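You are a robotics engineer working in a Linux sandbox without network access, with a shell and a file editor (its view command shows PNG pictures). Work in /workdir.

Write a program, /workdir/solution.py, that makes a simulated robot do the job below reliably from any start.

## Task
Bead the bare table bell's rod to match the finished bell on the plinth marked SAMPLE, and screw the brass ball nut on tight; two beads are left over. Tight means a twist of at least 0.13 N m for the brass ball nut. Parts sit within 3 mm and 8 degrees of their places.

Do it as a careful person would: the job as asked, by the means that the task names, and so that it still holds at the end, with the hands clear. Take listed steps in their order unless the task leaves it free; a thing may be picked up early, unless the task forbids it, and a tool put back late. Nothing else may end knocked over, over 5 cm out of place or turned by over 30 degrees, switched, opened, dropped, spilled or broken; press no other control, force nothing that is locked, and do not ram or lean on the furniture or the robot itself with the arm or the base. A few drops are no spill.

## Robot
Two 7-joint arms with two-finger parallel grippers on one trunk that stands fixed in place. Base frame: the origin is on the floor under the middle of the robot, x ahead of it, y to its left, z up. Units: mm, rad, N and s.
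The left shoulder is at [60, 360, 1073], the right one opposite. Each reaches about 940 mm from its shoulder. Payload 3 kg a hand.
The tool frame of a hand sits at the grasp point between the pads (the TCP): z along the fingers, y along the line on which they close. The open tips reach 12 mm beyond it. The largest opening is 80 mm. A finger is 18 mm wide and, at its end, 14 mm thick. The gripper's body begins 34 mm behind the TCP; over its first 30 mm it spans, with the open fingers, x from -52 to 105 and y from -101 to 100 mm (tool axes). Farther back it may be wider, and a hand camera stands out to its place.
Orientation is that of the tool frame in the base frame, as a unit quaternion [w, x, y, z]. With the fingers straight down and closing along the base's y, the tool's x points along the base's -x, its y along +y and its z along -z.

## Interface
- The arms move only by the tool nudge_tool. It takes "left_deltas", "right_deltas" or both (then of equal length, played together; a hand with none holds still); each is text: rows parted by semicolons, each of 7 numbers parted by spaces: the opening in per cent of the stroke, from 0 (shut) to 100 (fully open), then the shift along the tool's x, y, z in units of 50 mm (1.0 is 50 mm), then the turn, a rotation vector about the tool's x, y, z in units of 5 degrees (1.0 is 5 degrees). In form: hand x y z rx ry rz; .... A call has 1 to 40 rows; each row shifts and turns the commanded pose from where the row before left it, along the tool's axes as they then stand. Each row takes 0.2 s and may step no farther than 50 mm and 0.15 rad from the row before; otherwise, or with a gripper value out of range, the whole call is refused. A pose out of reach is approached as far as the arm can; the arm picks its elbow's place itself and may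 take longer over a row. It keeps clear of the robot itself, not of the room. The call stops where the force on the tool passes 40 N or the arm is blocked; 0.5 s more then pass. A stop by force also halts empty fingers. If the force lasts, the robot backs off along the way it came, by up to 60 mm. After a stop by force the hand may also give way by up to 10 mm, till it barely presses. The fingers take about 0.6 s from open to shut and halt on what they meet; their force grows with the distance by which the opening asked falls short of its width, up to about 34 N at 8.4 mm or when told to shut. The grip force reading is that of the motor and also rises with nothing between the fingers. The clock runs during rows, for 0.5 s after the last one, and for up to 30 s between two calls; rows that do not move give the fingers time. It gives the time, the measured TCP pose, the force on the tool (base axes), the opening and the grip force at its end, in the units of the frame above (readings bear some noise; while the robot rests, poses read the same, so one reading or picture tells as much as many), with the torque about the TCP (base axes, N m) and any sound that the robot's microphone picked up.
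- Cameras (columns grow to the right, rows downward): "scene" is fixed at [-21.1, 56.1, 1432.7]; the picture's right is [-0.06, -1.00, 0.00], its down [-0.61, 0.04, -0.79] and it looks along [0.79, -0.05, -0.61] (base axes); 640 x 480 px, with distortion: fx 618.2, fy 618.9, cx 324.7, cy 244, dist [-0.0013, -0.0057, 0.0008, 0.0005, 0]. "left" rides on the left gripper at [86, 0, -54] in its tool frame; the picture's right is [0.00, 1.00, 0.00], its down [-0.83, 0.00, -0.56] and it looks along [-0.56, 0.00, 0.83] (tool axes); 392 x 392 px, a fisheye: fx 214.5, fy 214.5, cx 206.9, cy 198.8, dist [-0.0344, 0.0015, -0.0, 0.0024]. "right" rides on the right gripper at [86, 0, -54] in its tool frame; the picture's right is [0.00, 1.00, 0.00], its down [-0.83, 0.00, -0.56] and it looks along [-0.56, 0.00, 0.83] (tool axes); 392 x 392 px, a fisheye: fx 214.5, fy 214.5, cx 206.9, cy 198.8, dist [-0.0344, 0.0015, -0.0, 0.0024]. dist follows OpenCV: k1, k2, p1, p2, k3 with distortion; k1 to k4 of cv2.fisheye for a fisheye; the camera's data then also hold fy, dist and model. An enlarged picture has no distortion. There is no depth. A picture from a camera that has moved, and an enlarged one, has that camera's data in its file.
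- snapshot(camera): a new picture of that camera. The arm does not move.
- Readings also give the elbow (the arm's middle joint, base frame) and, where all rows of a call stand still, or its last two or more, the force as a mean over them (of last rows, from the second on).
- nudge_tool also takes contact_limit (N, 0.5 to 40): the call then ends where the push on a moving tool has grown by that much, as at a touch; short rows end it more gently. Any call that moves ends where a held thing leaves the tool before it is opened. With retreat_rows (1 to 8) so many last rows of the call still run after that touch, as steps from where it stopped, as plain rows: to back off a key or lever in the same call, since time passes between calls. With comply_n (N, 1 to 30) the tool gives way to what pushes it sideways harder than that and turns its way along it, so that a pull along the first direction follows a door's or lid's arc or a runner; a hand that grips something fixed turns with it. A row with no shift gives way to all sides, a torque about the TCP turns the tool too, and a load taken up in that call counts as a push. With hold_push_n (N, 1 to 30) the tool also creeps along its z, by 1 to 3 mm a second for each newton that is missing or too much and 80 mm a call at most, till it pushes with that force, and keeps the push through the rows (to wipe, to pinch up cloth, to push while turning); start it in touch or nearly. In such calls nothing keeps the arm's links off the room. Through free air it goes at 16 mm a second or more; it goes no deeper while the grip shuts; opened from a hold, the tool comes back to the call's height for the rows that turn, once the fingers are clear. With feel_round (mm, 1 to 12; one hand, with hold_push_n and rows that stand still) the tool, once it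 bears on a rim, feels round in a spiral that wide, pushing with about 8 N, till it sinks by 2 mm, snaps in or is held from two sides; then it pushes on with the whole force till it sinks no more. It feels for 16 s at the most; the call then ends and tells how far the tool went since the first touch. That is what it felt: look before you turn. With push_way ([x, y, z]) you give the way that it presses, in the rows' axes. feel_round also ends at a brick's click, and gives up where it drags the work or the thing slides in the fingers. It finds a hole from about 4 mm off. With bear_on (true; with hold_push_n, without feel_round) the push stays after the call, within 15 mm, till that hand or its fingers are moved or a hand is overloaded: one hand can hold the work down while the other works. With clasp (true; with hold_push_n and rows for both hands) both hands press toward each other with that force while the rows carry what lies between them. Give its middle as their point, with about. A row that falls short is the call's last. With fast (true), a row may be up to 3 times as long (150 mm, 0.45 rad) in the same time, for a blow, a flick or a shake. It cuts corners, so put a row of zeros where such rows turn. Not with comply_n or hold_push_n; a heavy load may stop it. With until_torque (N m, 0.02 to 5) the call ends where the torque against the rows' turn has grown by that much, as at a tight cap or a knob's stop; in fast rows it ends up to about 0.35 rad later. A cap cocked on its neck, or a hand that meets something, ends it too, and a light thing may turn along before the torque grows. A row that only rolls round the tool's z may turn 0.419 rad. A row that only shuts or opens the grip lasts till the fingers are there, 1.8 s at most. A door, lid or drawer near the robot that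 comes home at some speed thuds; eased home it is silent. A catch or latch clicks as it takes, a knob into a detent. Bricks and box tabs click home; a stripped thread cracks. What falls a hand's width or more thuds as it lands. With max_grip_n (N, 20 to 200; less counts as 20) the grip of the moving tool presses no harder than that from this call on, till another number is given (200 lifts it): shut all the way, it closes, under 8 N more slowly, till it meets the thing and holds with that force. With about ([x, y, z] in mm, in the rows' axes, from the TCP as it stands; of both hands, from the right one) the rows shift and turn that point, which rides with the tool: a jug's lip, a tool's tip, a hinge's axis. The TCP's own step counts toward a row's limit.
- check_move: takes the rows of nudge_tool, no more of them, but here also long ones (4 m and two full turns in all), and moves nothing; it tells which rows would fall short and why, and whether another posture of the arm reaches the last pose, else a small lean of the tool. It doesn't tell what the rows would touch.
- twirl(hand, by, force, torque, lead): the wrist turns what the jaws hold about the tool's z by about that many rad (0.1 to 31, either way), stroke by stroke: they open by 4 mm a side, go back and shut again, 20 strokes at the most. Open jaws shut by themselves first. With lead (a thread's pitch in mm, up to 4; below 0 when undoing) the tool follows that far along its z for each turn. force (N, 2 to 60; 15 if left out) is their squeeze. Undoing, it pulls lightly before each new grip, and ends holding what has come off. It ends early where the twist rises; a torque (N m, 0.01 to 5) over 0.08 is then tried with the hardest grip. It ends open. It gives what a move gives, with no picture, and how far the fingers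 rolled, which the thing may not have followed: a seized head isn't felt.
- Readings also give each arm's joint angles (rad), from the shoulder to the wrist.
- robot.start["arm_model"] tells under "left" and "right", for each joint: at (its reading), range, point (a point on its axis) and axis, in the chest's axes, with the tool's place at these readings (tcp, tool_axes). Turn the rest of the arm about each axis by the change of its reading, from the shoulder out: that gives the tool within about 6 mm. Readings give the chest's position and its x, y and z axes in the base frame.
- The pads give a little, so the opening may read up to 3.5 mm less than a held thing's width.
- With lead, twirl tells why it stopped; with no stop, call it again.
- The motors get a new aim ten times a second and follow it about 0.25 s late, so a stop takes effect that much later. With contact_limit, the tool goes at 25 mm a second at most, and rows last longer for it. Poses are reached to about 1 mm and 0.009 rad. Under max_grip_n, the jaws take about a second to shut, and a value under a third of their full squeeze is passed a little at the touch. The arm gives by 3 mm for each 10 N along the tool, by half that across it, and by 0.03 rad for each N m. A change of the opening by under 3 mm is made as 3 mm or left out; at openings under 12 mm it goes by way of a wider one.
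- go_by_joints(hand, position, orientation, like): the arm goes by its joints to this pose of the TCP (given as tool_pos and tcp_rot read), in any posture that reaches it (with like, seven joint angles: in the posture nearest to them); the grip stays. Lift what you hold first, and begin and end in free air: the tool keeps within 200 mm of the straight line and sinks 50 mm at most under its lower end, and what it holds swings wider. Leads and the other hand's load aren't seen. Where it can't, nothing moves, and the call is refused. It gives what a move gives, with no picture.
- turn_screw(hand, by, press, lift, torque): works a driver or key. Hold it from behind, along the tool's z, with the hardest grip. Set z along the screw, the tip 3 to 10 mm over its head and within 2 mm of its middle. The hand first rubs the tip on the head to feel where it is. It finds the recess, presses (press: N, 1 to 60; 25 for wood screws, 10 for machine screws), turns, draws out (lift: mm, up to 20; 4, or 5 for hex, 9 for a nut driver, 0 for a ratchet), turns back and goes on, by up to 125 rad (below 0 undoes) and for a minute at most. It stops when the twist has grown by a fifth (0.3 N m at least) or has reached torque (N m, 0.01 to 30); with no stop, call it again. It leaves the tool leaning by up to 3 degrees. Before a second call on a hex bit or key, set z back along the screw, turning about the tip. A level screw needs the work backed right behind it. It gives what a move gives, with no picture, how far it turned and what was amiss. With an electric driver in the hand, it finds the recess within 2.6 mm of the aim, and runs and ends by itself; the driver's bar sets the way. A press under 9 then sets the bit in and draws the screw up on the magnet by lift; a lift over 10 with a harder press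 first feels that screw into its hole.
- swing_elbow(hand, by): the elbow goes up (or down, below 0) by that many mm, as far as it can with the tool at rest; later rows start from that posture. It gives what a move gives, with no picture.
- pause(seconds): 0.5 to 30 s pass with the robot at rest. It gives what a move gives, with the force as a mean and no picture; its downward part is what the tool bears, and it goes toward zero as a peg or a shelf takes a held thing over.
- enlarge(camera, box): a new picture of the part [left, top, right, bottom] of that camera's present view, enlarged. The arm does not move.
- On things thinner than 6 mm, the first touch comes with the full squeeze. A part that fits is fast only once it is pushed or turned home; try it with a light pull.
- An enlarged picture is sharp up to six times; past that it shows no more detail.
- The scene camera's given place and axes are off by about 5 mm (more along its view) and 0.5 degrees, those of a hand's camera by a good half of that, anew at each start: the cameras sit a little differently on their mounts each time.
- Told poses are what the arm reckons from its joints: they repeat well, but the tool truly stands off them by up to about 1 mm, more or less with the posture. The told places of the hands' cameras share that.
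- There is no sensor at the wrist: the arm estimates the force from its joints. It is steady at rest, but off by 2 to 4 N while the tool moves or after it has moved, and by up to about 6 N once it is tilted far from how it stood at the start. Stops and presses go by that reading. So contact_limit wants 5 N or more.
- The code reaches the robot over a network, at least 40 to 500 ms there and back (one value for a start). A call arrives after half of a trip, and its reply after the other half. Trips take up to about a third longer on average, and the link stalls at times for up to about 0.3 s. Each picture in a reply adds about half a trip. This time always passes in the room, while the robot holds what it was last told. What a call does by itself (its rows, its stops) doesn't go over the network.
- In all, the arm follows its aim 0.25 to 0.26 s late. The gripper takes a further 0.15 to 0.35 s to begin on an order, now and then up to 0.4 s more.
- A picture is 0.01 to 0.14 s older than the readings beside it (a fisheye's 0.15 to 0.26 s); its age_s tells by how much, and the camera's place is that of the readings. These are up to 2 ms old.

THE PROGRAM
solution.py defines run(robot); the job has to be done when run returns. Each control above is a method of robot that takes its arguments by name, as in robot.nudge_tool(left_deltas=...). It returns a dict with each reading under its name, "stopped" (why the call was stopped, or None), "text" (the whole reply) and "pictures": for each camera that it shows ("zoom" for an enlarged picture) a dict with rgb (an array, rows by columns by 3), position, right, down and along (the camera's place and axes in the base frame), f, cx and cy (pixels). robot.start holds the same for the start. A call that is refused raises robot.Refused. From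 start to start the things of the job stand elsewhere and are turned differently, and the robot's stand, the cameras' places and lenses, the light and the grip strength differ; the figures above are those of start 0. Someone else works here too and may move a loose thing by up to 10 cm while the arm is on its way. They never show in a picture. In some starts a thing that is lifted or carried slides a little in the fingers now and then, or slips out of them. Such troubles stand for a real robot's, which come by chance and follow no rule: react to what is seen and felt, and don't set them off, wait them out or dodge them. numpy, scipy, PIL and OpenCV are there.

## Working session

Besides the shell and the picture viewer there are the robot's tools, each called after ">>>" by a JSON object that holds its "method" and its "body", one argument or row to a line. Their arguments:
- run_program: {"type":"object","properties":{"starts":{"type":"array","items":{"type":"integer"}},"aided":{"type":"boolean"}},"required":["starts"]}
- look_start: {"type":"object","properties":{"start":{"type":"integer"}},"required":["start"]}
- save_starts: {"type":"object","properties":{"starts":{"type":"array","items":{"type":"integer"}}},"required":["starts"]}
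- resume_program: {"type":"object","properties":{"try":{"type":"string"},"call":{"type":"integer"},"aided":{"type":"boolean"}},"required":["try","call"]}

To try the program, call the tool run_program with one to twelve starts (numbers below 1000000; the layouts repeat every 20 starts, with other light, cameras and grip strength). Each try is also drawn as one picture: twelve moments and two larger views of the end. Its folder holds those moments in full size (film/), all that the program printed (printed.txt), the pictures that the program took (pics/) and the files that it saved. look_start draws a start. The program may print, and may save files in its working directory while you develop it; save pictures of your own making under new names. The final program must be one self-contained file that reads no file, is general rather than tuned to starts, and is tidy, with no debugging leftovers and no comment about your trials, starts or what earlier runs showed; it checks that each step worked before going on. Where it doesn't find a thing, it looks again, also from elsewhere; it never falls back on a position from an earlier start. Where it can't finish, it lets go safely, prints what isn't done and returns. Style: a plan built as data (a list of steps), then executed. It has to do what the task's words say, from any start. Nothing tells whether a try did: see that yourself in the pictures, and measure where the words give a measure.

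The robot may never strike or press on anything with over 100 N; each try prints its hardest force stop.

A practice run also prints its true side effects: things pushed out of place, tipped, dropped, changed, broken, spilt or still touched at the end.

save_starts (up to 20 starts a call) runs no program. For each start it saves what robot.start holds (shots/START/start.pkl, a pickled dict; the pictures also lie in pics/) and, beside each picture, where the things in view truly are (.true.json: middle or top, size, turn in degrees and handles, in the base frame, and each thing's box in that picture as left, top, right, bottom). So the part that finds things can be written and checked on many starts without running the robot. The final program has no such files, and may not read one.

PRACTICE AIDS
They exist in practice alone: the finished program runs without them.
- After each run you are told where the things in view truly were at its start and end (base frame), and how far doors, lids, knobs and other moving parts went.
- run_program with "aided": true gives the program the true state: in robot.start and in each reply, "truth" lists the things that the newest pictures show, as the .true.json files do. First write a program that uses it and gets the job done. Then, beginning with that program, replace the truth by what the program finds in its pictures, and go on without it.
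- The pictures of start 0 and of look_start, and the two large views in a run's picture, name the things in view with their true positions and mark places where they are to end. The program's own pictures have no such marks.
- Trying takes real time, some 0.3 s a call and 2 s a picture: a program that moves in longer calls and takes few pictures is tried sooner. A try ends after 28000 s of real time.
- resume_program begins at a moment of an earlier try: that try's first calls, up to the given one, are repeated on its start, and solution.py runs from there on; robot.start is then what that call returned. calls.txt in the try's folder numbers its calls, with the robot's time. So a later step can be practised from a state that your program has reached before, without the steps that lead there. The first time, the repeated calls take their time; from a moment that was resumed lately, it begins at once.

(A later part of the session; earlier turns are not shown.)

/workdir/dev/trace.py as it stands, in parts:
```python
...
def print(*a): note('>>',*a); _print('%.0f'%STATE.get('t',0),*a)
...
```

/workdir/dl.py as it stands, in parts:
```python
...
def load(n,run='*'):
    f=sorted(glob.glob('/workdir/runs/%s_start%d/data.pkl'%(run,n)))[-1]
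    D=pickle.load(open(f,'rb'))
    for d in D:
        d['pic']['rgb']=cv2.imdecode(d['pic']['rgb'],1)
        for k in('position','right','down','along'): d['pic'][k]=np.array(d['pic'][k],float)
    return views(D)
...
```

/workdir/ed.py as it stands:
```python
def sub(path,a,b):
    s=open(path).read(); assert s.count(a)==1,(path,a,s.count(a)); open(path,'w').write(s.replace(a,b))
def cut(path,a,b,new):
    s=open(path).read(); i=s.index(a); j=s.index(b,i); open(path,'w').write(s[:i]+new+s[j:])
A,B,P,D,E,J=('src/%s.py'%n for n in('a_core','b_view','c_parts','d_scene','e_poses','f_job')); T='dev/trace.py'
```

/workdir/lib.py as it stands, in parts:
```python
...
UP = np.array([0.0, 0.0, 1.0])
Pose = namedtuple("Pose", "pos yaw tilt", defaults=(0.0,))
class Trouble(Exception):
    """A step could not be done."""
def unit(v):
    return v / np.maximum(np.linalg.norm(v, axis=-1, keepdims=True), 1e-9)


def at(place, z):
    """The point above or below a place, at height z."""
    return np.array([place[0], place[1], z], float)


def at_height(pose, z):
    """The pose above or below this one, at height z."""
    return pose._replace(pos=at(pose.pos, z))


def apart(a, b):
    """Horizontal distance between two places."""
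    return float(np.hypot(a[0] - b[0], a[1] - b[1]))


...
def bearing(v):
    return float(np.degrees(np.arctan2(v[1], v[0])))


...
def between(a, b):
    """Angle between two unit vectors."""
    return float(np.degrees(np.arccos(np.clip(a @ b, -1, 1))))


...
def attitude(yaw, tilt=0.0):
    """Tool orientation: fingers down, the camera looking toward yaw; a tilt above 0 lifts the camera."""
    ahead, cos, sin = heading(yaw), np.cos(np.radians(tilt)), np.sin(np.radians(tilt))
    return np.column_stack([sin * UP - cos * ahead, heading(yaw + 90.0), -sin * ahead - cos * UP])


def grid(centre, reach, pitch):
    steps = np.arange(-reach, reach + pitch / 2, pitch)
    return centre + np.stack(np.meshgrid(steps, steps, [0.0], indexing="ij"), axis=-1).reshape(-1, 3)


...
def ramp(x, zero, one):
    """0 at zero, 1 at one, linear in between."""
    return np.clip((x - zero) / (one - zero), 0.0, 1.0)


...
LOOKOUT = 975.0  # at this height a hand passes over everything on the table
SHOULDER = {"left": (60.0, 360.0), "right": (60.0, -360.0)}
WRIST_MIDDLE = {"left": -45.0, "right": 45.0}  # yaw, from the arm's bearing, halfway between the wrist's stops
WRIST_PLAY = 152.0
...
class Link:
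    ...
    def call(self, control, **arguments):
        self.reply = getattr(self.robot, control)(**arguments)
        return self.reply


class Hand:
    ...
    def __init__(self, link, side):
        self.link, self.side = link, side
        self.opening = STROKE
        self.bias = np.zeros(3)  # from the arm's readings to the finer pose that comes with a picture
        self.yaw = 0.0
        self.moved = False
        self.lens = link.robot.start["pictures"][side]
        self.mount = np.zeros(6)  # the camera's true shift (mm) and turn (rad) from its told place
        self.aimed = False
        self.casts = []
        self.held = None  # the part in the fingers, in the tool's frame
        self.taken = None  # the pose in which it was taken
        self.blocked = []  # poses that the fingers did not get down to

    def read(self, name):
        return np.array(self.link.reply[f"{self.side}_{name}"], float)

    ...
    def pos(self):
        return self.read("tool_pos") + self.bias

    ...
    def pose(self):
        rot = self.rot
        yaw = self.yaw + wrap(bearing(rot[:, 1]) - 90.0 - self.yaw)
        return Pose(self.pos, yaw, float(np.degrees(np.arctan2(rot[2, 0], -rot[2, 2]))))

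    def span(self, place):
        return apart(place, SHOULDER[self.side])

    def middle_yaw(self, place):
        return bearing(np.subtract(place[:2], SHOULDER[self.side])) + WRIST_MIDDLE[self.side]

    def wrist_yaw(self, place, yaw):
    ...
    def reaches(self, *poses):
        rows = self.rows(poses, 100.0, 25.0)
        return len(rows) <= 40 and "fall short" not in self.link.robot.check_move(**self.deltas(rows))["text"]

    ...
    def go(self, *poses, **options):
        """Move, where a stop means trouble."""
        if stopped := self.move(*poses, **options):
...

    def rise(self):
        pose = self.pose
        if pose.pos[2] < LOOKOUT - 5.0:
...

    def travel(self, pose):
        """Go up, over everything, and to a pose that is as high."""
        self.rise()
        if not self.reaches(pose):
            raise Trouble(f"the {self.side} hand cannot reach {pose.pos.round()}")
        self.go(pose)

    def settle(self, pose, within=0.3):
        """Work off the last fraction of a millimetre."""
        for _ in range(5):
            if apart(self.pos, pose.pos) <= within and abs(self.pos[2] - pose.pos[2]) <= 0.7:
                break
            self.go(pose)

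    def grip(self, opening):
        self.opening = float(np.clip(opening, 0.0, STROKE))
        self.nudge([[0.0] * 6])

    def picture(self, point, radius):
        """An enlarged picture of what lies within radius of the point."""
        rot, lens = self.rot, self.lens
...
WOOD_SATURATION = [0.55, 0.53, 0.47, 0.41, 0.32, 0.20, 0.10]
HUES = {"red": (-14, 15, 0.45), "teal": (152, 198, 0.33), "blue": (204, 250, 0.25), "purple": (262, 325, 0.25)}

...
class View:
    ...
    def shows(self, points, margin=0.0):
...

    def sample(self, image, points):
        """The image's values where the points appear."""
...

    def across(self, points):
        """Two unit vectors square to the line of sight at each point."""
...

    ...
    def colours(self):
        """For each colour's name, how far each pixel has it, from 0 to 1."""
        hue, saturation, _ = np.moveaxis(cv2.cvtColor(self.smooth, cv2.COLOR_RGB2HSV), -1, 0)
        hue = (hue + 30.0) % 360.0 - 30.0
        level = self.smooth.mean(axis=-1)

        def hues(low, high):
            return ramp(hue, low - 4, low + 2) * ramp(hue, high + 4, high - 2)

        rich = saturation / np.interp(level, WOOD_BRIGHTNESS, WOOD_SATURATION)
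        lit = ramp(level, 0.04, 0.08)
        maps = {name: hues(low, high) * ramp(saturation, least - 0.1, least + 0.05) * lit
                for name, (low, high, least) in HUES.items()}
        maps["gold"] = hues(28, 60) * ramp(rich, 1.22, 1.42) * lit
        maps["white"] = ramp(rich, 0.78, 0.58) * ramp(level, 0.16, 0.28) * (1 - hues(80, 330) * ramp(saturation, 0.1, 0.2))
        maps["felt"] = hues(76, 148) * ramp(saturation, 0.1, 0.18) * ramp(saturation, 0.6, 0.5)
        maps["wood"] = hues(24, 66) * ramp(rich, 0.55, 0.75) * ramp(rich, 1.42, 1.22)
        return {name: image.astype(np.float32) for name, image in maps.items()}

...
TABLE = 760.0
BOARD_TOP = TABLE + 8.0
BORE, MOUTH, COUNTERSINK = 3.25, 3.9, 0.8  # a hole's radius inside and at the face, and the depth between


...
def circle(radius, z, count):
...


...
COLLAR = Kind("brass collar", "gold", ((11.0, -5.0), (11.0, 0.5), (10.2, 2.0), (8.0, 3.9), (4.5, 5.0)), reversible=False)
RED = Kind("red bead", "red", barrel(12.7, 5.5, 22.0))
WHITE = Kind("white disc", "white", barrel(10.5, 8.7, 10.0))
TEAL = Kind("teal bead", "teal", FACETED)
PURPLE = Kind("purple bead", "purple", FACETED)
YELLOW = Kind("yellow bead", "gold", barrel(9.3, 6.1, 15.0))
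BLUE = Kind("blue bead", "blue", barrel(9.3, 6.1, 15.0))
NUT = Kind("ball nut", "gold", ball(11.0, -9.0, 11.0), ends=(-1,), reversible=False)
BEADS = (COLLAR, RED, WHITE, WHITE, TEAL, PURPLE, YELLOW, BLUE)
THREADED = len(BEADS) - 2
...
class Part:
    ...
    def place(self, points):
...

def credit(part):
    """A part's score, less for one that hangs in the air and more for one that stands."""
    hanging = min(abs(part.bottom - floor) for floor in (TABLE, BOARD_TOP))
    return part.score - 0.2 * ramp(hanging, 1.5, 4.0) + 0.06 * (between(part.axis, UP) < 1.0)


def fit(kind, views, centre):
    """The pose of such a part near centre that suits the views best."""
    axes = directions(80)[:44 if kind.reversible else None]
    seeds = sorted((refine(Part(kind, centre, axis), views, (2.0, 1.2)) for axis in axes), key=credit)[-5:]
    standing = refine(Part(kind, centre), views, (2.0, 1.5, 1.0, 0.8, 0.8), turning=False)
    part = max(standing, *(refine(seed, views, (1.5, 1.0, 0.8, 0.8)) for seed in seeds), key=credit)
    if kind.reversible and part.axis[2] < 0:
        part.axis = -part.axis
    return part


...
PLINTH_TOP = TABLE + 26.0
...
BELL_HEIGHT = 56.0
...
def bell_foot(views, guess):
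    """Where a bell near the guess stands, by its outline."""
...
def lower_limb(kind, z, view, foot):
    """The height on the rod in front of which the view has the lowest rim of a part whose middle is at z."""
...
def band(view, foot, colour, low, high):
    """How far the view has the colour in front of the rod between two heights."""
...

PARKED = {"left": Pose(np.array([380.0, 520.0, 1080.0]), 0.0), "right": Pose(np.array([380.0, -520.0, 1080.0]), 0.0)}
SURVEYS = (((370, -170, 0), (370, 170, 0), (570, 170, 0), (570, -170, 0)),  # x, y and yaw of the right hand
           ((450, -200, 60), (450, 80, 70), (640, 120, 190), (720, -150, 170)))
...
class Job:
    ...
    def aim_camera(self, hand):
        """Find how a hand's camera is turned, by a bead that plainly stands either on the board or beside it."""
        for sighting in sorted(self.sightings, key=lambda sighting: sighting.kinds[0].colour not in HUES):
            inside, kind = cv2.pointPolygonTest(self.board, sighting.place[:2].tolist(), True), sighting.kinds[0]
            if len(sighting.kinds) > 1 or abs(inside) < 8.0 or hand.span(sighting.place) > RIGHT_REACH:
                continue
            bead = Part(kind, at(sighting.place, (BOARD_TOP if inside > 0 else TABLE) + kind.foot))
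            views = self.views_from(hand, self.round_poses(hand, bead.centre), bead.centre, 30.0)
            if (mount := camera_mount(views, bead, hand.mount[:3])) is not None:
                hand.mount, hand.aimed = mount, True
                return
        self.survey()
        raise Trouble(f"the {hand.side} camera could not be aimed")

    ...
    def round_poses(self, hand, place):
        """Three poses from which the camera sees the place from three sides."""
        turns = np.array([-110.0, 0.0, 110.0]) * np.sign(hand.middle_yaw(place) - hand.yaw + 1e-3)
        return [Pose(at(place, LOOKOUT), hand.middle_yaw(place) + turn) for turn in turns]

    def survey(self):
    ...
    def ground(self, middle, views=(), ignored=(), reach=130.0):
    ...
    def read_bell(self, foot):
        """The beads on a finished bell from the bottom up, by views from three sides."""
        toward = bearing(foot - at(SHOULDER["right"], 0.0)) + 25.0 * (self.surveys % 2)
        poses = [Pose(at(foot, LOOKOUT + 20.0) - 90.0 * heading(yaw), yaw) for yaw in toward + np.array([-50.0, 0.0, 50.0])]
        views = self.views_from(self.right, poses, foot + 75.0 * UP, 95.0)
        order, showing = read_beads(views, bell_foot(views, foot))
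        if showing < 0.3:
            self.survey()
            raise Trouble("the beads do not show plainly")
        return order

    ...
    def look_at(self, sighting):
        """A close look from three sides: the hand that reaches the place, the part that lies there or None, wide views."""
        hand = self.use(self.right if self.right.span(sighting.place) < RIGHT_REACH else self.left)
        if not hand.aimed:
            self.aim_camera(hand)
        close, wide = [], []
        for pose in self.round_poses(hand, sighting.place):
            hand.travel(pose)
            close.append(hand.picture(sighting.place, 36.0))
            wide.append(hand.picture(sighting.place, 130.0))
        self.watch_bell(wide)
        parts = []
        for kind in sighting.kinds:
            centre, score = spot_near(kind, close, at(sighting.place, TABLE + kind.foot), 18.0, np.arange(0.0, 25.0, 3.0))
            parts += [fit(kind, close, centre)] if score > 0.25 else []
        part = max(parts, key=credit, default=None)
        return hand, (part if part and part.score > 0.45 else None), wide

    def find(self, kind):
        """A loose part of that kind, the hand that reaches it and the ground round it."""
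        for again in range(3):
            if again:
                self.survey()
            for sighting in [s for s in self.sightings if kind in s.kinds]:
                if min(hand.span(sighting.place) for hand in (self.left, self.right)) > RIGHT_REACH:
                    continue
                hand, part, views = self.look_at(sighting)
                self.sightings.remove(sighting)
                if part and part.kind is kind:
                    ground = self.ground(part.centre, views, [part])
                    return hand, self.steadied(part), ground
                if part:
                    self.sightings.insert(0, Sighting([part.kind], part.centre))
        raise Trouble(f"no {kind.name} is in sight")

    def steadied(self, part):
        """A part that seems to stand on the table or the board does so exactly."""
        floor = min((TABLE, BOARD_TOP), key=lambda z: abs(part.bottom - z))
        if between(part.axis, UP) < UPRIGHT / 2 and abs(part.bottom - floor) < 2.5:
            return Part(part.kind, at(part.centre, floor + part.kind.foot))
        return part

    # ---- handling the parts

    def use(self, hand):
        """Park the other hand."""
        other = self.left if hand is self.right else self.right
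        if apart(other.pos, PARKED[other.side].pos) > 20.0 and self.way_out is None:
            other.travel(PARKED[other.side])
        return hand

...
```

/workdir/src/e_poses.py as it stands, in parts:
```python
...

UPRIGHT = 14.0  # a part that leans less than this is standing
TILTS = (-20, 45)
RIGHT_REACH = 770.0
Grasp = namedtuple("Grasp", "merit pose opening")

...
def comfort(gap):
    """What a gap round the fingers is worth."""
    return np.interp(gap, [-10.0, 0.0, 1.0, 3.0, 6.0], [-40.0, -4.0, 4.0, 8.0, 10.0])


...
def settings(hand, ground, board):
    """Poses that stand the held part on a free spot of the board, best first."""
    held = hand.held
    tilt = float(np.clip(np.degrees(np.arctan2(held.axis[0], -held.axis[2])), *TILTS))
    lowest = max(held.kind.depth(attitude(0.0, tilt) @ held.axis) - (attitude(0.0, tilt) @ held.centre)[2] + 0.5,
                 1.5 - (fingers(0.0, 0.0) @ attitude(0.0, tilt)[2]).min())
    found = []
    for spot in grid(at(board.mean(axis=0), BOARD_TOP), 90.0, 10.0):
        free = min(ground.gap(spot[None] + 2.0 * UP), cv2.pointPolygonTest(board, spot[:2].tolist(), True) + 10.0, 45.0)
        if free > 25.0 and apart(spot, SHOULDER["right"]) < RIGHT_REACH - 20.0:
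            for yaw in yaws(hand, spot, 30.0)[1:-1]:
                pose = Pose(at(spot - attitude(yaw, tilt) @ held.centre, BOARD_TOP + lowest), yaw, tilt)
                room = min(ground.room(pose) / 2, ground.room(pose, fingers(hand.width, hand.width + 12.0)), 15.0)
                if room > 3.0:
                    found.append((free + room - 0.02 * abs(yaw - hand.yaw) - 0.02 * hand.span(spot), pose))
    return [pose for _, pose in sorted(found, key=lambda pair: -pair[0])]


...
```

```bash
cd /workdir && cat > t_rb.py <<'E'
import glob,re
from dl import *
import lib
from lib import *
np.set_printoptions(precision=2,suppress=True,linewidth=160)
TRUE=(COLLAR,RED,WHITE,TEAL,WHITE,YELLOW)
def table(views,foot):
    @cache
    def showing(kind, base, upper):
        spans = [(lower_limb(kind, base + kind.foot, view, foot),
                  lower_limb(upper, base + kind.height + upper.foot, view, foot)) for view in views]
        return np.mean([band(view, foot, kind.colour, *span) for view, span in zip(views, spans)])
    def showings(order):
        bases = accumulate((kind.height for kind in order), initial=foot[2] + BELL_HEIGHT)
        return list(map(showing, order, bases, (*order[1:], NUT)))
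    O=sorted(dict.fromkeys(permutations(BEADS, THREADED)), key=lambda order: -sum(showings(order)))
    return O[0]==TRUE,np.array(showings(O[0])),sum(showings(O[0]))-sum(showings(O[1])),[k.name[:3] for k in O[1]]
ims=[]
for f in sorted(glob.glob('runs/02[48]_start*/data.pkl')):
    run,n=re.findall(r'(\d+)_start(\d+)',f)[0]; D=load(int(n),run)
    R=[d for d in D if d['tag']=='read_bell']
    for i in range(0,len(R),3):
        vs=[d['v'] for d in R[i:i+3]]
        T=[t for d in R[i:i+3] for t in d['truth'] if t['name']==('finished sample bell' if i==0 else 'bare table bell')]
        if not T: continue
        foot=bell_foot(vs,at(T[0]['centre'],PLINTH_TOP if i==0 else TABLE))
        print(run,n,i,*table(vs,foot))
        if n=='33' and i<6: ims.append(np.hstack([v.rgb for v in vs]))
cv2.imwrite('v/rb.png',np.vstack(ims)[...,::-1])
E
python3 t_rb.py
```

```text
024 0 0 True [0.92 0.85 0.75 0.66 0.74 0.82] 0.6458540161450701 ['yel', 'red', 'whi', 'tea', 'whi', 'bra']
024 0 3 True [0.93 0.79 0.74 0.43 0.7  0.88] 0.4287279546260834 ['bra', 'red', 'whi', 'pur', 'whi', 'yel']
024 4 0 True [0.9  0.84 0.72 0.46 0.68 0.82] 0.45988889535268207 ['bra', 'red', 'whi', 'pur', 'whi', 'yel']
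024 4 3 True [0.81 0.83 0.66 0.49 0.64 0.89] 0.4868612388769784 ['bra', 'red', 'whi', 'pur', 'whi', 'yel']
024 6 0 True [0.92 0.85 0.73 0.68 0.72 0.85] 0.6539444128672276 ['bra', 'red', 'whi', 'tea', 'pur', 'yel']
024 6 3 True [0.93 0.81 0.78 0.53 0.74 0.87] 0.5334788461526241 ['bra', 'red', 'whi', 'pur', 'whi', 'yel']
024 7 0 True [0.89 0.86 0.69 0.41 0.7  0.83] 0.40716949105262756 ['bra', 'red', 'whi', 'pur', 'whi', 'yel']
024 7 3 True [0.91 0.82 0.61 0.33 0.65 0.88] 0.33277546366055777 ['bra', 'red', 'whi', 'pur', 'whi', 'yel']
024 8 0 True [0.93 0.83 0.69 0.36 0.69 0.86] 0.36045241355895996 ['bra', 'red', 'whi', 'pur', 'whi', 'yel']
024 8 3 True [0.88 0.84 0.58 0.35 0.6  0.9 ] 0.3466007014115653 ['bra', 'red', 'whi', 'pur', 'whi', 'yel']
024 9 0 True [0.92 0.83 0.69 0.61 0.74 0.8 ] 0.5491893788178759 ['yel', 'red', 'whi', 'tea', 'whi', 'bra']
024 9 3 True [0.88 0.81 0.69 0.45 0.67 0.87] 0.45240546266237924 ['bra', 'red', 'whi', 'pur', 'whi', 'yel']
028 21 0 True [0.88 0.87 0.68 0.34 0.65 0.83] 0.3446527719497676 ['bra', 'red', 'whi', 'pur', 'whi', 'yel']
028 22 0 True [0.91 0.86 0.74 0.65 0.79 0.79] 0.6453889707724256 ['yel', 'red', 'whi', 'tea', 'whi', 'bra']
028 22 3 True [0.85 0.86 0.74 0.5  0.71 0.87] 0.49582783381144235 ['bra', 'red', 'whi', 'pur', 'whi', 'yel']
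028 23 0 True [0.9  0.84 0.7  0.55 0.73 0.8 ] 0.5323515931765233 ['yel', 'red', 'whi', 'tea', 'whi', 'bra']
028 25 0 True [0.92 0.84 0.74 0.69 0.72 0.78] 0.61063035329183 ['bra', 'red', 'whi', 'tea', 'pur', 'yel']
028 25 3 True [0.82 0.84 0.64 0.5  0.61 0.92] 0.501756101846695 ['bra', 'red', 'whi', 'pur', 'whi', 'yel']
028 31 0 True [0.92 0.85 0.7  0.67 0.67 0.8 ] 0.5639254252115888 ['bra', 'red', 'whi', 'tea', 'pur', 'yel']
028 32 0 True [0.93 0.84 0.71 0.66 0.68 0.86] 0.6230008999506635 ['bra', 'red', 'whi', 'tea', 'blu', 'yel']
028 33 0 True [0.94 0.85 0.63 0.5  0.64 0.8 ] 0.4984502394994097 ['yel', 'red', 'whi', 'tea', 'whi', 'bra']
028 33 3 True [0.93 0.83 0.65 0.22 0.64 0.86] 0.22210941712061594 ['bra', 'red', 'whi', 'pur', 'whi', 'yel']
028 33 6 True [0.92 0.83 0.64 0.29 0.61 0.88] 0.2938450599710145 ['bra', 'red', 'whi', 'pur', 'whi', 'yel']
028 34 0 True [0.91 0.84 0.66 0.49 0.71 0.83] 0.486538002888361 ['bra', 'red', 'whi', 'pur', 'whi', 'yel']
028 34 3 True [0.88 0.81 0.6  0.39 0.64 0.92] 0.38852515816688493 ['bra', 'red', 'whi', 'pur', 'whi', 'yel']
```

View /workdir/v/rb.png

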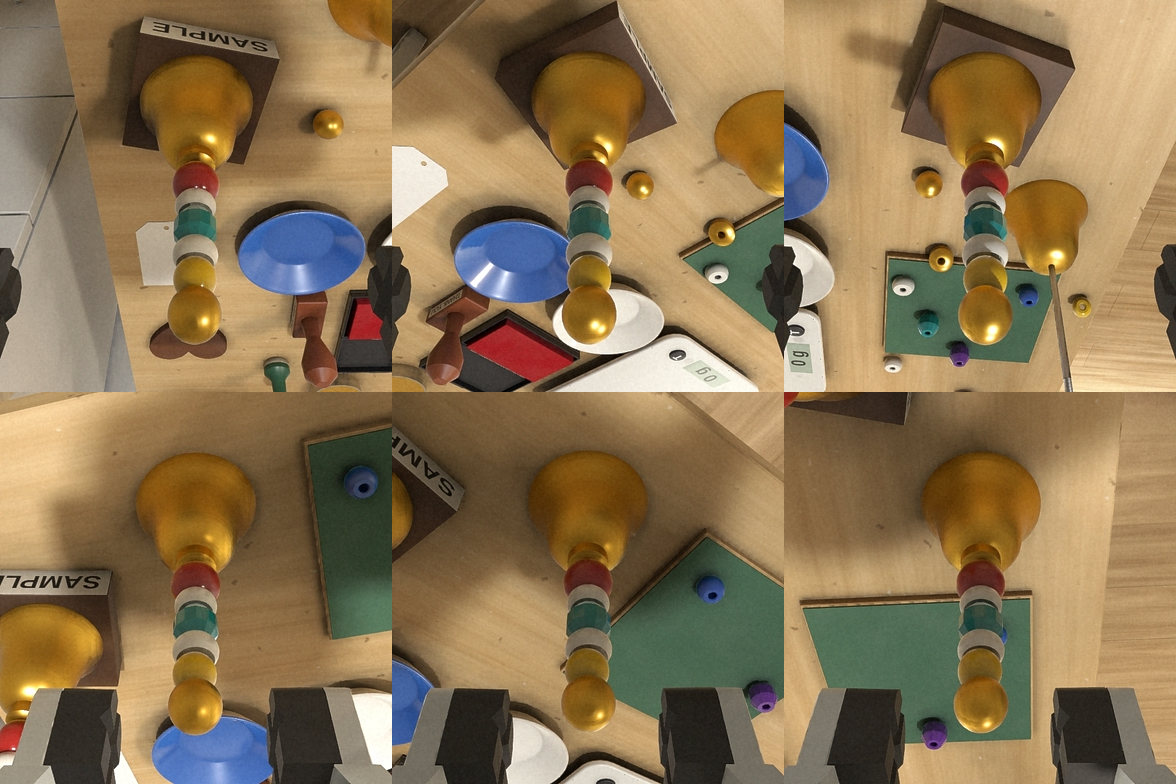

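```bash
cd /workdir && cat ortho.py | head -40; cat mont.py; ls shots/0/pics; python3 - <<'E'
import cv2,numpy as np,glob
ims=[]
for i in range(20):
    im=cv2.imread(glob.glob('shots/%d/pics/*scene.png'%i)[0])[120:420,40:640].copy()
    cv2.putText(im,str(i),(5,25),0,0.9,(0,0,255),2); ims.append(im)
for k in range(2):
    cv2.imwrite('v/all%d.png'%k,np.vstack([np.hstack(ims[10*k+3*r:10*k+3*r+3] if r<3 else [ims[10*k+9],ims[0]*0,ims[0]*0]) for r in range(4)]))
E
```

```text
from base import *
def ortho(c,O,ex,ey,xr,yr,s=4,grid=10):
    xs=np.arange(xr[0],xr[1],1/s);ys=np.arange(yr[0],yr[1],1/s)
    X,Y=np.meshgrid(xs,ys);P=O+X[...,None]*ex+Y[...,None]*ey
    u=project(c,P.reshape(-1,3)).reshape(*X.shape,2).astype(np.float32)
    im=cv2.remap(c['rgb'],u[...,0],u[...,1],cv2.INTER_CUBIC)[...,::-1].copy()
    if grid:
        ov=im.copy()
        for x in range(int(xr[0]),int(xr[1])):
            if x%grid==0: cv2.line(ov,(int((x-xr[0])*s),0),(int((x-xr[0])*s),len(ys)),(255,0,0),1); x%(2*grid)==0 and cv2.putText(im,str(x),(int((x-xr[0])*s),10),0,0.4,(0,0,255))
        for y in range(int(yr[0]),int(yr[1])):
            if y%grid==0: cv2.line(ov,(0,int((y-yr[0])*s)),(len(xs),int((y-yr[0])*s)),(255,0,0),1); y%(2*grid)==0 and cv2.putText(im,str(y),(0,int((y-yr[0])*s)),0,0.4,(0,0,255))
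        im=cv2.addWeighted(im,0.7,ov,0.3,0)
    return im
import sys,cv2,numpy as np,os
def mont(files,out,cols=4,size=392):
    ims=[]
    for f in files:
        im=cv2.imread(f) if isinstance(f,str) else f
        s=size/max(im.shape[:2]); im=cv2.resize(im,None,fx=s,fy=s,interpolation=cv2.INTER_AREA if s<1 else cv2.INTER_CUBIC)
        c=np.zeros((size,size,3),np.uint8); c[:im.shape[0],:im.shape[1]]=im[:size,:size]
        if isinstance(f,str): cv2.putText(c,os.path.basename(f)[:-4],(3,14),0,0.5,(0,0,255),1)
        ims.append(c)
    while len(ims)%cols: ims.append(np.zeros((size,size,3),np.uint8))
    cv2.imwrite(out,np.vstack([np.hstack(ims[i:i+cols]) for i in range(0,len(ims),cols)]))
if __name__=='__main__': mont(sys.argv[4:],sys.argv[1],int(sys.argv[2]),int(sys.argv[3]))
000_left.json
000_left.png
000_left.true.json
000_right.json
000_right.png
000_right.true.json
000_scene.json
000_scene.png
000_scene.true.json
```

View /workdir/v/all0.png

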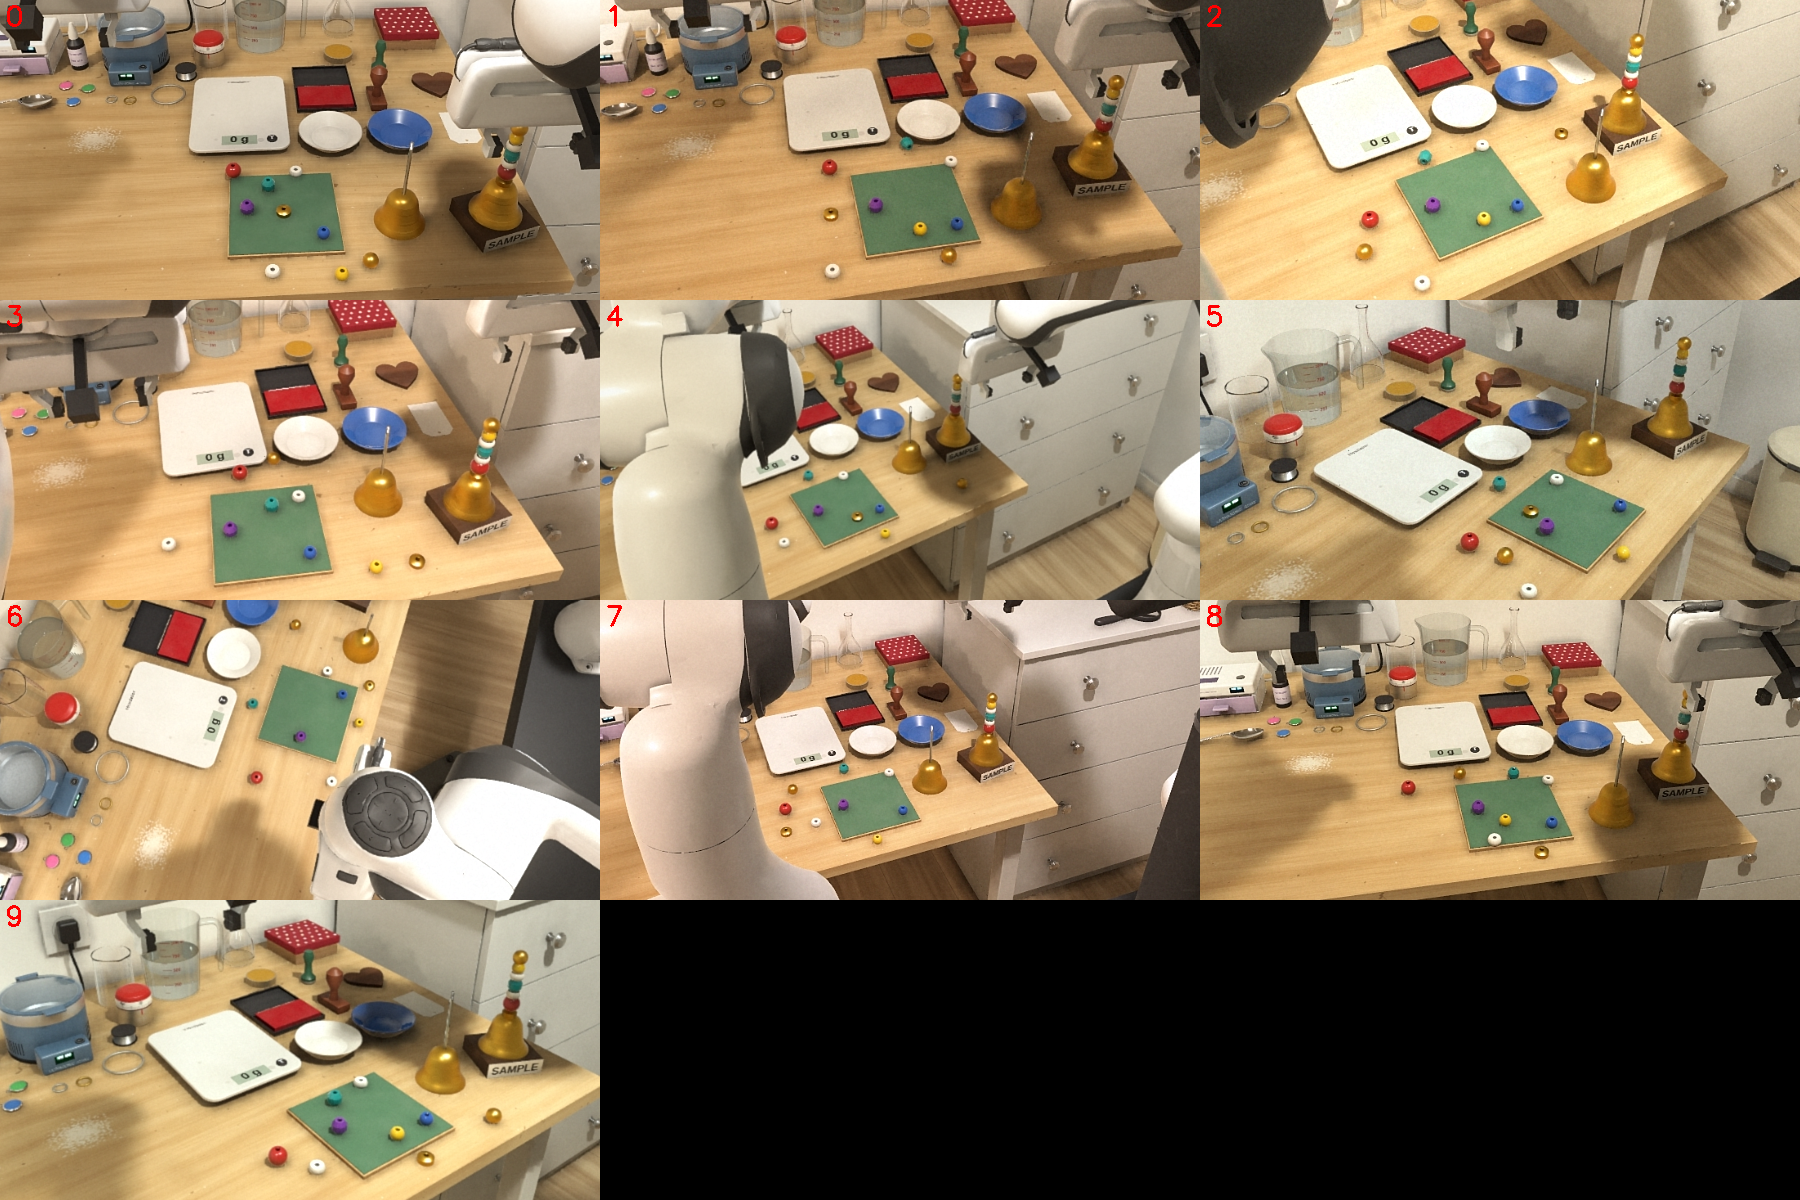

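```bash
cd /workdir && cat > t_rb2.py <<'E'
from dl import *
from lib import *
np.set_printoptions(precision=2,suppress=True,linewidth=200)
D=load(33,'028'); R=[d for d in D if d['tag']=='read_bell'][3:6]
T=[t for d in R for t in d['truth'] if t['name']=='bare table bell'][0]
foot=at(T['centre'],TABLE)
for d in R[:2]:
    v=d['v']; hsv=cv2.cvtColor(v.smooth,cv2.COLOR_RGB2HSV)
    base=foot[2]+56+42
    lo,hi=lower_limb(TEAL,base+10,v,foot),lower_limb(WHITE,base+25,v,foot)
    P=np.array([at(foot,z) for z in np.arange(lo-2,hi+2,1.5)])
    print(v.gains); print(v.sample(hsv,P).T); print(v.sample(v.colours['teal'],P))
E
python3 t_rb2.py
```

```text
[1.07 1.05 1.  ]
[[ 50.7   63.73 108.35 138.26 142.55 144.07 142.85 146.42 152.83 154.67 154.52 152.34 145.76  68.81  37.59]
 [  0.25   0.18   0.22   0.35   0.38   0.38   0.36   0.38   0.41   0.43   0.42   0.4    0.35   0.23   0.35]
 [  0.3    0.44   0.38   0.33   0.32   0.33   0.34   0.34   0.35   0.34   0.34   0.34   0.33   0.46   0.65]]
[0.   0.   0.   0.   0.   0.   0.   0.02 0.8  1.   1.   0.72 0.22 0.   0.  ]
[1.07 1.05 1.  ]
[[ 55.16  75.88 124.51 146.57 147.94 148.12 149.9  151.53 153.03 153.87 154.35 149.72 143.48  72.21  37.28]
 [  0.28   0.19   0.27   0.42   0.42   0.42   0.44   0.42   0.42   0.42   0.4    0.4    0.36   0.22   0.31]
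 [  0.21   0.36   0.31   0.28   0.28   0.28   0.28   0.28   0.27   0.27   0.27   0.26   0.25   0.35   0.48]]
[0.   0.   0.   0.   0.01 0.05 0.32 0.59 0.84 0.96 0.98 0.29 0.   0.   0.  ]
```

```bash
cd /workdir && cat > t_hue.py <<'E'
import glob,re
from dl import *
from lib import *
np.set_printoptions(precision=2,suppress=True,linewidth=200)
for f in sorted(glob.glob('runs/02[48]_start*/data.pkl')):
    run,n=re.findall(r'(\d+)_start(\d+)',f)[0]; D=load(int(n),run); F=[];TT=[]
    for d in D:
        v=d['v']
        if d['hand']!='right' or d['tag'] not in('survey','look_at','read_bell','on_rod'): continue
        hsv=None
        for t in d['truth'] or []:
            c=np.array(t['centre'],float)
            if t['name']=='green bead board' and d['tag']!='on_rod':
                P=grid(at(c,BOARD_TOP),50,10); P=P[v.shows(P,3)]
                if len(P)>30: F.append(np.median(v.sample(cv2.cvtColor(v.smooth,cv2.COLOR_RGB2HSV),P),axis=0))
            if t['name']=='teal faceted bead' and v.shows(c,15) and c[2]<800:
                s,dn=v.across(c); P=c+circle(6.5,0,16)@np.array([s,dn,UP])
                TT.append(np.median(v.sample(cv2.cvtColor(v.smooth,cv2.COLOR_RGB2HSV),P),axis=0))
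    F=np.array(F);TT=np.array(TT)
    print(n,v.gains,'felt h',np.percentile(F[:,0],[5,50,95]).round(),'s',np.percentile(F[:,1],[5,95]),'teal h',np.percentile(TT[:,0],[10,50,90]).round(),'s',np.percentile(TT[:,1],[10,90]))
E
python3 t_hue.py
```

```text
0 [1.   1.03 1.08] felt h [ 99. 103. 118.] s [0.25 0.32] teal h [164. 167. 170.] s [0.45 0.64]
4 [1.03 1.   1.  ] felt h [ 99. 108. 121.] s [0.25 0.32] teal h [152. 166. 174.] s [0.37 0.67]
6 [1.   1.05 1.05] felt h [ 99. 111. 115.] s [0.27 0.33] teal h [153. 158. 164.] s [0.37 0.56]
7 [1.   1.06 1.08] felt h [ 97. 116. 118.] s [0.25 0.34] teal h [156. 166. 174.] s [0.38 0.68]
8 [1.01 1.   1.02] felt h [ 99. 108. 111.] s [0.27 0.33] teal h [154. 166. 172.] s [0.38 0.72]
9 [1.   1.03 1.03] felt h [ 97. 106. 112.] s [0.27 0.36] teal h [157. 165. 169.] s [0.42 0.69]
21 [1.09 1.07 1.  ] felt h [ 95. 113. 115.] s [0.27 0.34] teal h [133. 142. 162.] s [0.29 0.52]
22 [1.   1.02 1.02] felt h [ 98. 117. 119.] s [0.26 0.33] teal h [159. 163. 170.] s [0.45 0.59]
23 [1.04 1.02 1.  ] felt h [ 98. 108. 112.] s [0.27 0.37] teal h [159. 170. 171.] s [0.49 0.72]
25 [1.05 1.   1.  ] felt h [100. 117. 122.] s [0.25 0.33] teal h [154. 163. 175.] s [0.33 0.71]
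31 [1.1  1.08 1.  ] felt h [ 99. 107. 112.] s [0.27 0.33] teal h [148. 161. 172.] s [0.3  0.69]
32 [1.01 1.01 1.01] felt h [ 96. 114. 118.] s [0.25 0.33] teal h [158. 168. 171.] s [0.47 0.64]
33 [1.07 1.05 1.  ] felt h [ 96. 114. 120.] s [0.25 0.36] teal h [156. 165. 172.] s [0.41 0.67]
34 [1.   1.03 1.04] felt h [ 97. 113. 114.] s [0.26 0.35] teal h [153. 164. 172.] s [0.43 0.7 ]
```

```bash
cd /workdir && cp -r src src_v028 && python3 - <<'E'
from ed import *
# colours
sub(B,'"teal": (152, 198, 0.33)','"teal": (138, 198, 0.3)')
sub(B,'hues(76, 148)','hues(76, 132)')
# support and priors
cut(P,'def credit(part):','def fit(','''def hanging(part):
    """How far a part seems to hang over the table or the board, whichever is nearer."""
    return min((part.bottom - floor for floor in (TABLE, BOARD_TOP)), key=abs)


def credit(part):
    """A part's score, less for one that hangs in the air and more for one that stands."""
    return part.score - 0.1 * ramp(abs(hanging(part)), 2.5, 6.0) + 0.06 * (between(part.axis, UP) < 1.0)


def steadied(part):
    """A part that seems to rest on the table or the board does so exactly, and one that nearly stands does stand."""
    if between(part.axis, UP) < UPRIGHT / 2:
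        part = replace(part, axis=UP.copy())
    return replace(part, centre=part.centre - hanging(part) * UP) if abs(hanging(part)) < 3.5 else part


''')
sub(P,'BOARD_TOP = TABLE + 8.0\n','BOARD_TOP = TABLE + 8.0\nUPRIGHT = 14.0  # a part that leans less than this is standing\n')
sub(E,'UPRIGHT = 14.0  # a part that leans less than this is standing\n','')
cut(J,'    def steadied(self, part):','    # ---- handling the parts','')
sub(J,'''                    ground = self.ground(part.centre, views, [part])
                    return hand, self.steadied(part), ground
''','''                    return hand, steadied(part), self.ground(part.centre, views, [part])
''')
sub(J,'''        for sighting in sorted(self.sightings, key=lambda sighting: sighting.kinds[0].colour not in HUES):
            inside, kind = cv2.pointPolygonTest(self.board, sighting.place[:2].tolist(), True), sighting.kinds[0]
            if len(sighting.kinds) > 1 or abs(inside) < 8.0 or hand.span(sighting.place) > RIGHT_REACH:
                continue
''','''        for kind, sighting in product((BLUE, PURPLE, WHITE, TEAL, RED), self.sightings):
            inside = cv2.pointPolygonTest(self.board, sighting.place[:2].tolist(), True)
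            if kind not in sighting.kinds or abs(inside) < 8.0 or sighting.score < 0.4 or hand.span(sighting.place) > EASY_REACH:
                continue
''')
# reach
sub(A,'SHOULDER = {"left": (60.0, 360.0), "right": (60.0, -360.0)}\n','''SHOULDER = {"left": np.array([60.0, 360.0, 1073.0]), "right": np.array([60.0, -360.0, 1073.0])}
PARKED = {"left": Pose(np.array([380.0, 520.0, 1080.0]), 0.0), "right": Pose(np.array([380.0, -520.0, 1080.0]), 0.0)}
PARKED_JOINTS = [-0.46, -0.6, 0.0, 2.6, 0.0, 1.1, -0.46]
WRIST_BACK, WRIST_ASIDE = 210.0, 88.0  # the wrist lies so far behind the TCP, and so far from there toward the shoulder
ARM_LENGTH = 700.0  # from the shoulder to the wrist
EASY_REACH = 760.0  # from the shoulder to where the fingers can point straight down
''')
sub(J,'PARKED = {"left": Pose(np.array([380.0, 520.0, 1080.0]), 0.0), "right": Pose(np.array([380.0, -520.0, 1080.0]), 0.0)}\n','')
sub(A,'''        return bearing(np.subtract(place[:2], SHOULDER[self.side])) + WRIST_MIDDLE[self.side]
''','''        return bearing(place - self.shoulder) + WRIST_MIDDLE[self.side]
''')
sub(A,'        return apart(place, SHOULDER[self.side])\n','''        return apart(place, self.shoulder)

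    def wrist(self, pose, aside=WRIST_ASIDE, swing=0.0):
        """Where the wrist is in that pose, or a point of its housing that is swung round the tool's axis."""
        along = attitude(pose.yaw, pose.tilt)[:, 2]
        back = pose.pos - WRIST_BACK * along
        inward = unit(np.cross(np.cross(along, self.shoulder - back), along))
        return back + aside * Rotation.from_rotvec(swing * along, degrees=True).apply(inward)

    def stretch(self, pose):
        """The longest that the arm gets on its way down to the pose."""
        return max(np.linalg.norm(self.wrist(p) - self.shoulder) for p in (pose, at_height(pose, LOOKOUT)))
''')
sub(A,'        self.link, self.side = link, side\n','        self.link, self.side, self.shoulder = link, side, SHOULDER[side]\n')
cut(A,'    def travel(self, pose):','    def settle(','''    def travel(self, pose):
        """Go up, over everything, and to a pose that is as high."""
        self.rise()
        if (self.held is None and abs(self.read("joint angles")[2]) > 0.7) or not self.reaches(pose):
            self.straighten()
            if not self.reaches(pose):
                raise Trouble(f"the {self.side} hand cannot reach {pose.pos.round()}")
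        self.go(pose)

    def straighten(self):
        """Go by the joints to the parking place: an elbow that has swung aside comes back on top."""
        parked = PARKED[self.side]
        self.go(self.pose._replace(pos=at(self.pos + 60.0 * unit(parked.pos - self.pos), max(self.pos[2], LOOKOUT + 65.0))))
        stopped = self.link.call("go_by_joints", hand=self.side, position=parked.pos.tolist(),
                                 orientation=[0.0, 0.0, 1.0, 0.0], like=PARKED_JOINTS)["stopped"]
        self.moved, self.yaw = True, parked.yaw
        if stopped:
            raise Trouble(f"the {self.side} hand was stopped: {stopped}")

''')
sub(J,'bearing(foot - at(SHOULDER["right"], 0.0))','bearing(foot - self.right.shoulder)')
sub(J,'''        return [Pose(at(place, LOOKOUT), hand.middle_yaw(place) + turn) for turn in turns]
''','''        above = at(hand.shoulder + (place - hand.shoulder) * min(1.0, (EASY_REACH - 15.0) / hand.span(place)), LOOKOUT)
        return [Pose(above, hand.middle_yaw(place) + turn) for turn in turns]
''')
sub(J,'''        hand = self.use(self.right if self.right.span(sighting.place) < RIGHT_REACH else self.left)
''','''        far = self.right.span(sighting.place) > max(EASY_REACH + 10.0, self.left.span(sighting.place))
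        hand = self.use(self.left if far else self.right)
''')
sub(J,'for hand in (self.left, self.right)) > RIGHT_REACH:','for hand in (self.left, self.right)) > EASY_REACH + 120.0:')
sub(E,'RIGHT_REACH = 770.0\n','')
sub(E,'< RIGHT_REACH - 20.0','< EASY_REACH - 10.0')
sub(E,'[-10.0, 0.0, 1.0, 3.0, 6.0], [-40.0, -4.0, 4.0, 8.0, 10.0]','[-3.0, 0.0, 1.0, 3.0, 6.0], [-40.0, -14.0, 2.0, 8.0, 10.0]')
sub(J,'if showing < 0.3:','if showing < 0.15:')
E
sed -n 1,60p src/e_poses.py
```

```text
# ---------------------------------------------------------------- choosing poses

TILTS = (-20, 45)
Grasp = namedtuple("Grasp", "merit pose opening")


def yaws(hand, place, pitch):
    return hand.middle_yaw(place) + np.arange(-150.0, 151.0, pitch)


def comfort(gap):
    """What a gap round the fingers is worth."""
    return np.interp(gap, [-3.0, 0.0, 1.0, 3.0, 6.0], [-40.0, -14.0, 2.0, 8.0, 10.0])


def approaches(hand, part):
    """Yaws and tilts to take a part in, with their costs. Fingers that close square to its axis can stand it up."""
    lean = between(part.axis, UP)
    ways = [(yaw, 0.0, 0.0 if lean < UPRIGHT else 12.0 + 0.15 * lean) for yaw in yaws(hand, part.centre, 7.5)]
    for side, tilt in product((1, -1), range(TILTS[0], TILTS[1] + 1, 5)) if lean >= UPRIGHT else ():
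        if (yaw := hand.wrist_yaw(part.centre, bearing(side * part.axis))) is not None:
            upright = tilt - side * lean
            ways.append((yaw, tilt, 0.15 * abs(upright - np.clip(upright, *TILTS)) + 0.02 * np.hypot(tilt, upright)))
    return ways


def grasps(hand, part, ground):
    """Ways to take the part, best first."""
    def grasp(yaw, tilt, cost, depth, aside, gap):
        pose = Pose(part.centre - attitude(yaw, tilt) @ [aside, 0.0, depth], yaw, tilt)
        width = part.breadth(heading(yaw + 90.0))
        merit = comfort(ground.room(pose, fingers(width, width + 2 * gap))) + 0.3 * gap - 0.3 * depth - 0.24 * aside ** 2
        merit -= sum(6.0 * bell_curve(np.linalg.norm([*(pose.pos - other.pos), wrap(2 * (yaw - other.yaw)) / 15,
                                                     (tilt - other.tilt) / 5]), 2.0) for other in hand.blocked)
        return Grasp(merit - cost - 0.002 * abs(yaw - hand.yaw), pose, width + 2 * gap)

    choices = list(product((3.0, 4.5, 6.0, 7.5, 8.5), (0.0, -2.5, 2.5, -5.0, 5.0), (5.0, 3.0)))
    found = [max((grasp(*way, *choice) for choice in choices), key=lambda option: option.merit)
             for way in approaches(hand, part)]
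    found = [(option.merit + min(room, 30.0) / 8, option) for option in found if (room := ground.room(option.pose)) > 4.0]
    return [option for _, option in sorted(found, key=lambda pair: -pair[0])]


def settings(hand, ground, board):
    """Poses that stand the held part on a free spot of the board, best first."""
    held = hand.held
    tilt = float(np.clip(np.degrees(np.arctan2(held.axis[0], -held.axis[2])), *TILTS))
    lowest = max(held.kind.depth(attitude(0.0, tilt) @ held.axis) - (attitude(0.0, tilt) @ held.centre)[2] + 0.5,
                 1.5 - (fingers(0.0, 0.0) @ attitude(0.0, tilt)[2]).min())
    found = []
    for spot in grid(at(board.mean(axis=0), BOARD_TOP), 90.0, 10.0):
        free = min(ground.gap(spot[None] + 2.0 * UP), cv2.pointPolygonTest(board, spot[:2].tolist(), True) + 10.0, 45.0)
        if free > 25.0 and apart(spot, SHOULDER["right"]) < EASY_REACH - 10.0:
            for yaw in yaws(hand, spot, 30.0)[1:-1]:
                pose = Pose(at(spot - attitude(yaw, tilt) @ held.centre, BOARD_TOP + lowest), yaw, tilt)
                room = min(ground.room(pose) / 2, ground.room(pose, fingers(hand.width, hand.width + 12.0)), 15.0)
                if room > 3.0:
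                    found.append((free + room - 0.02 * abs(yaw - hand.yaw) - 0.02 * hand.span(spot), pose))
```

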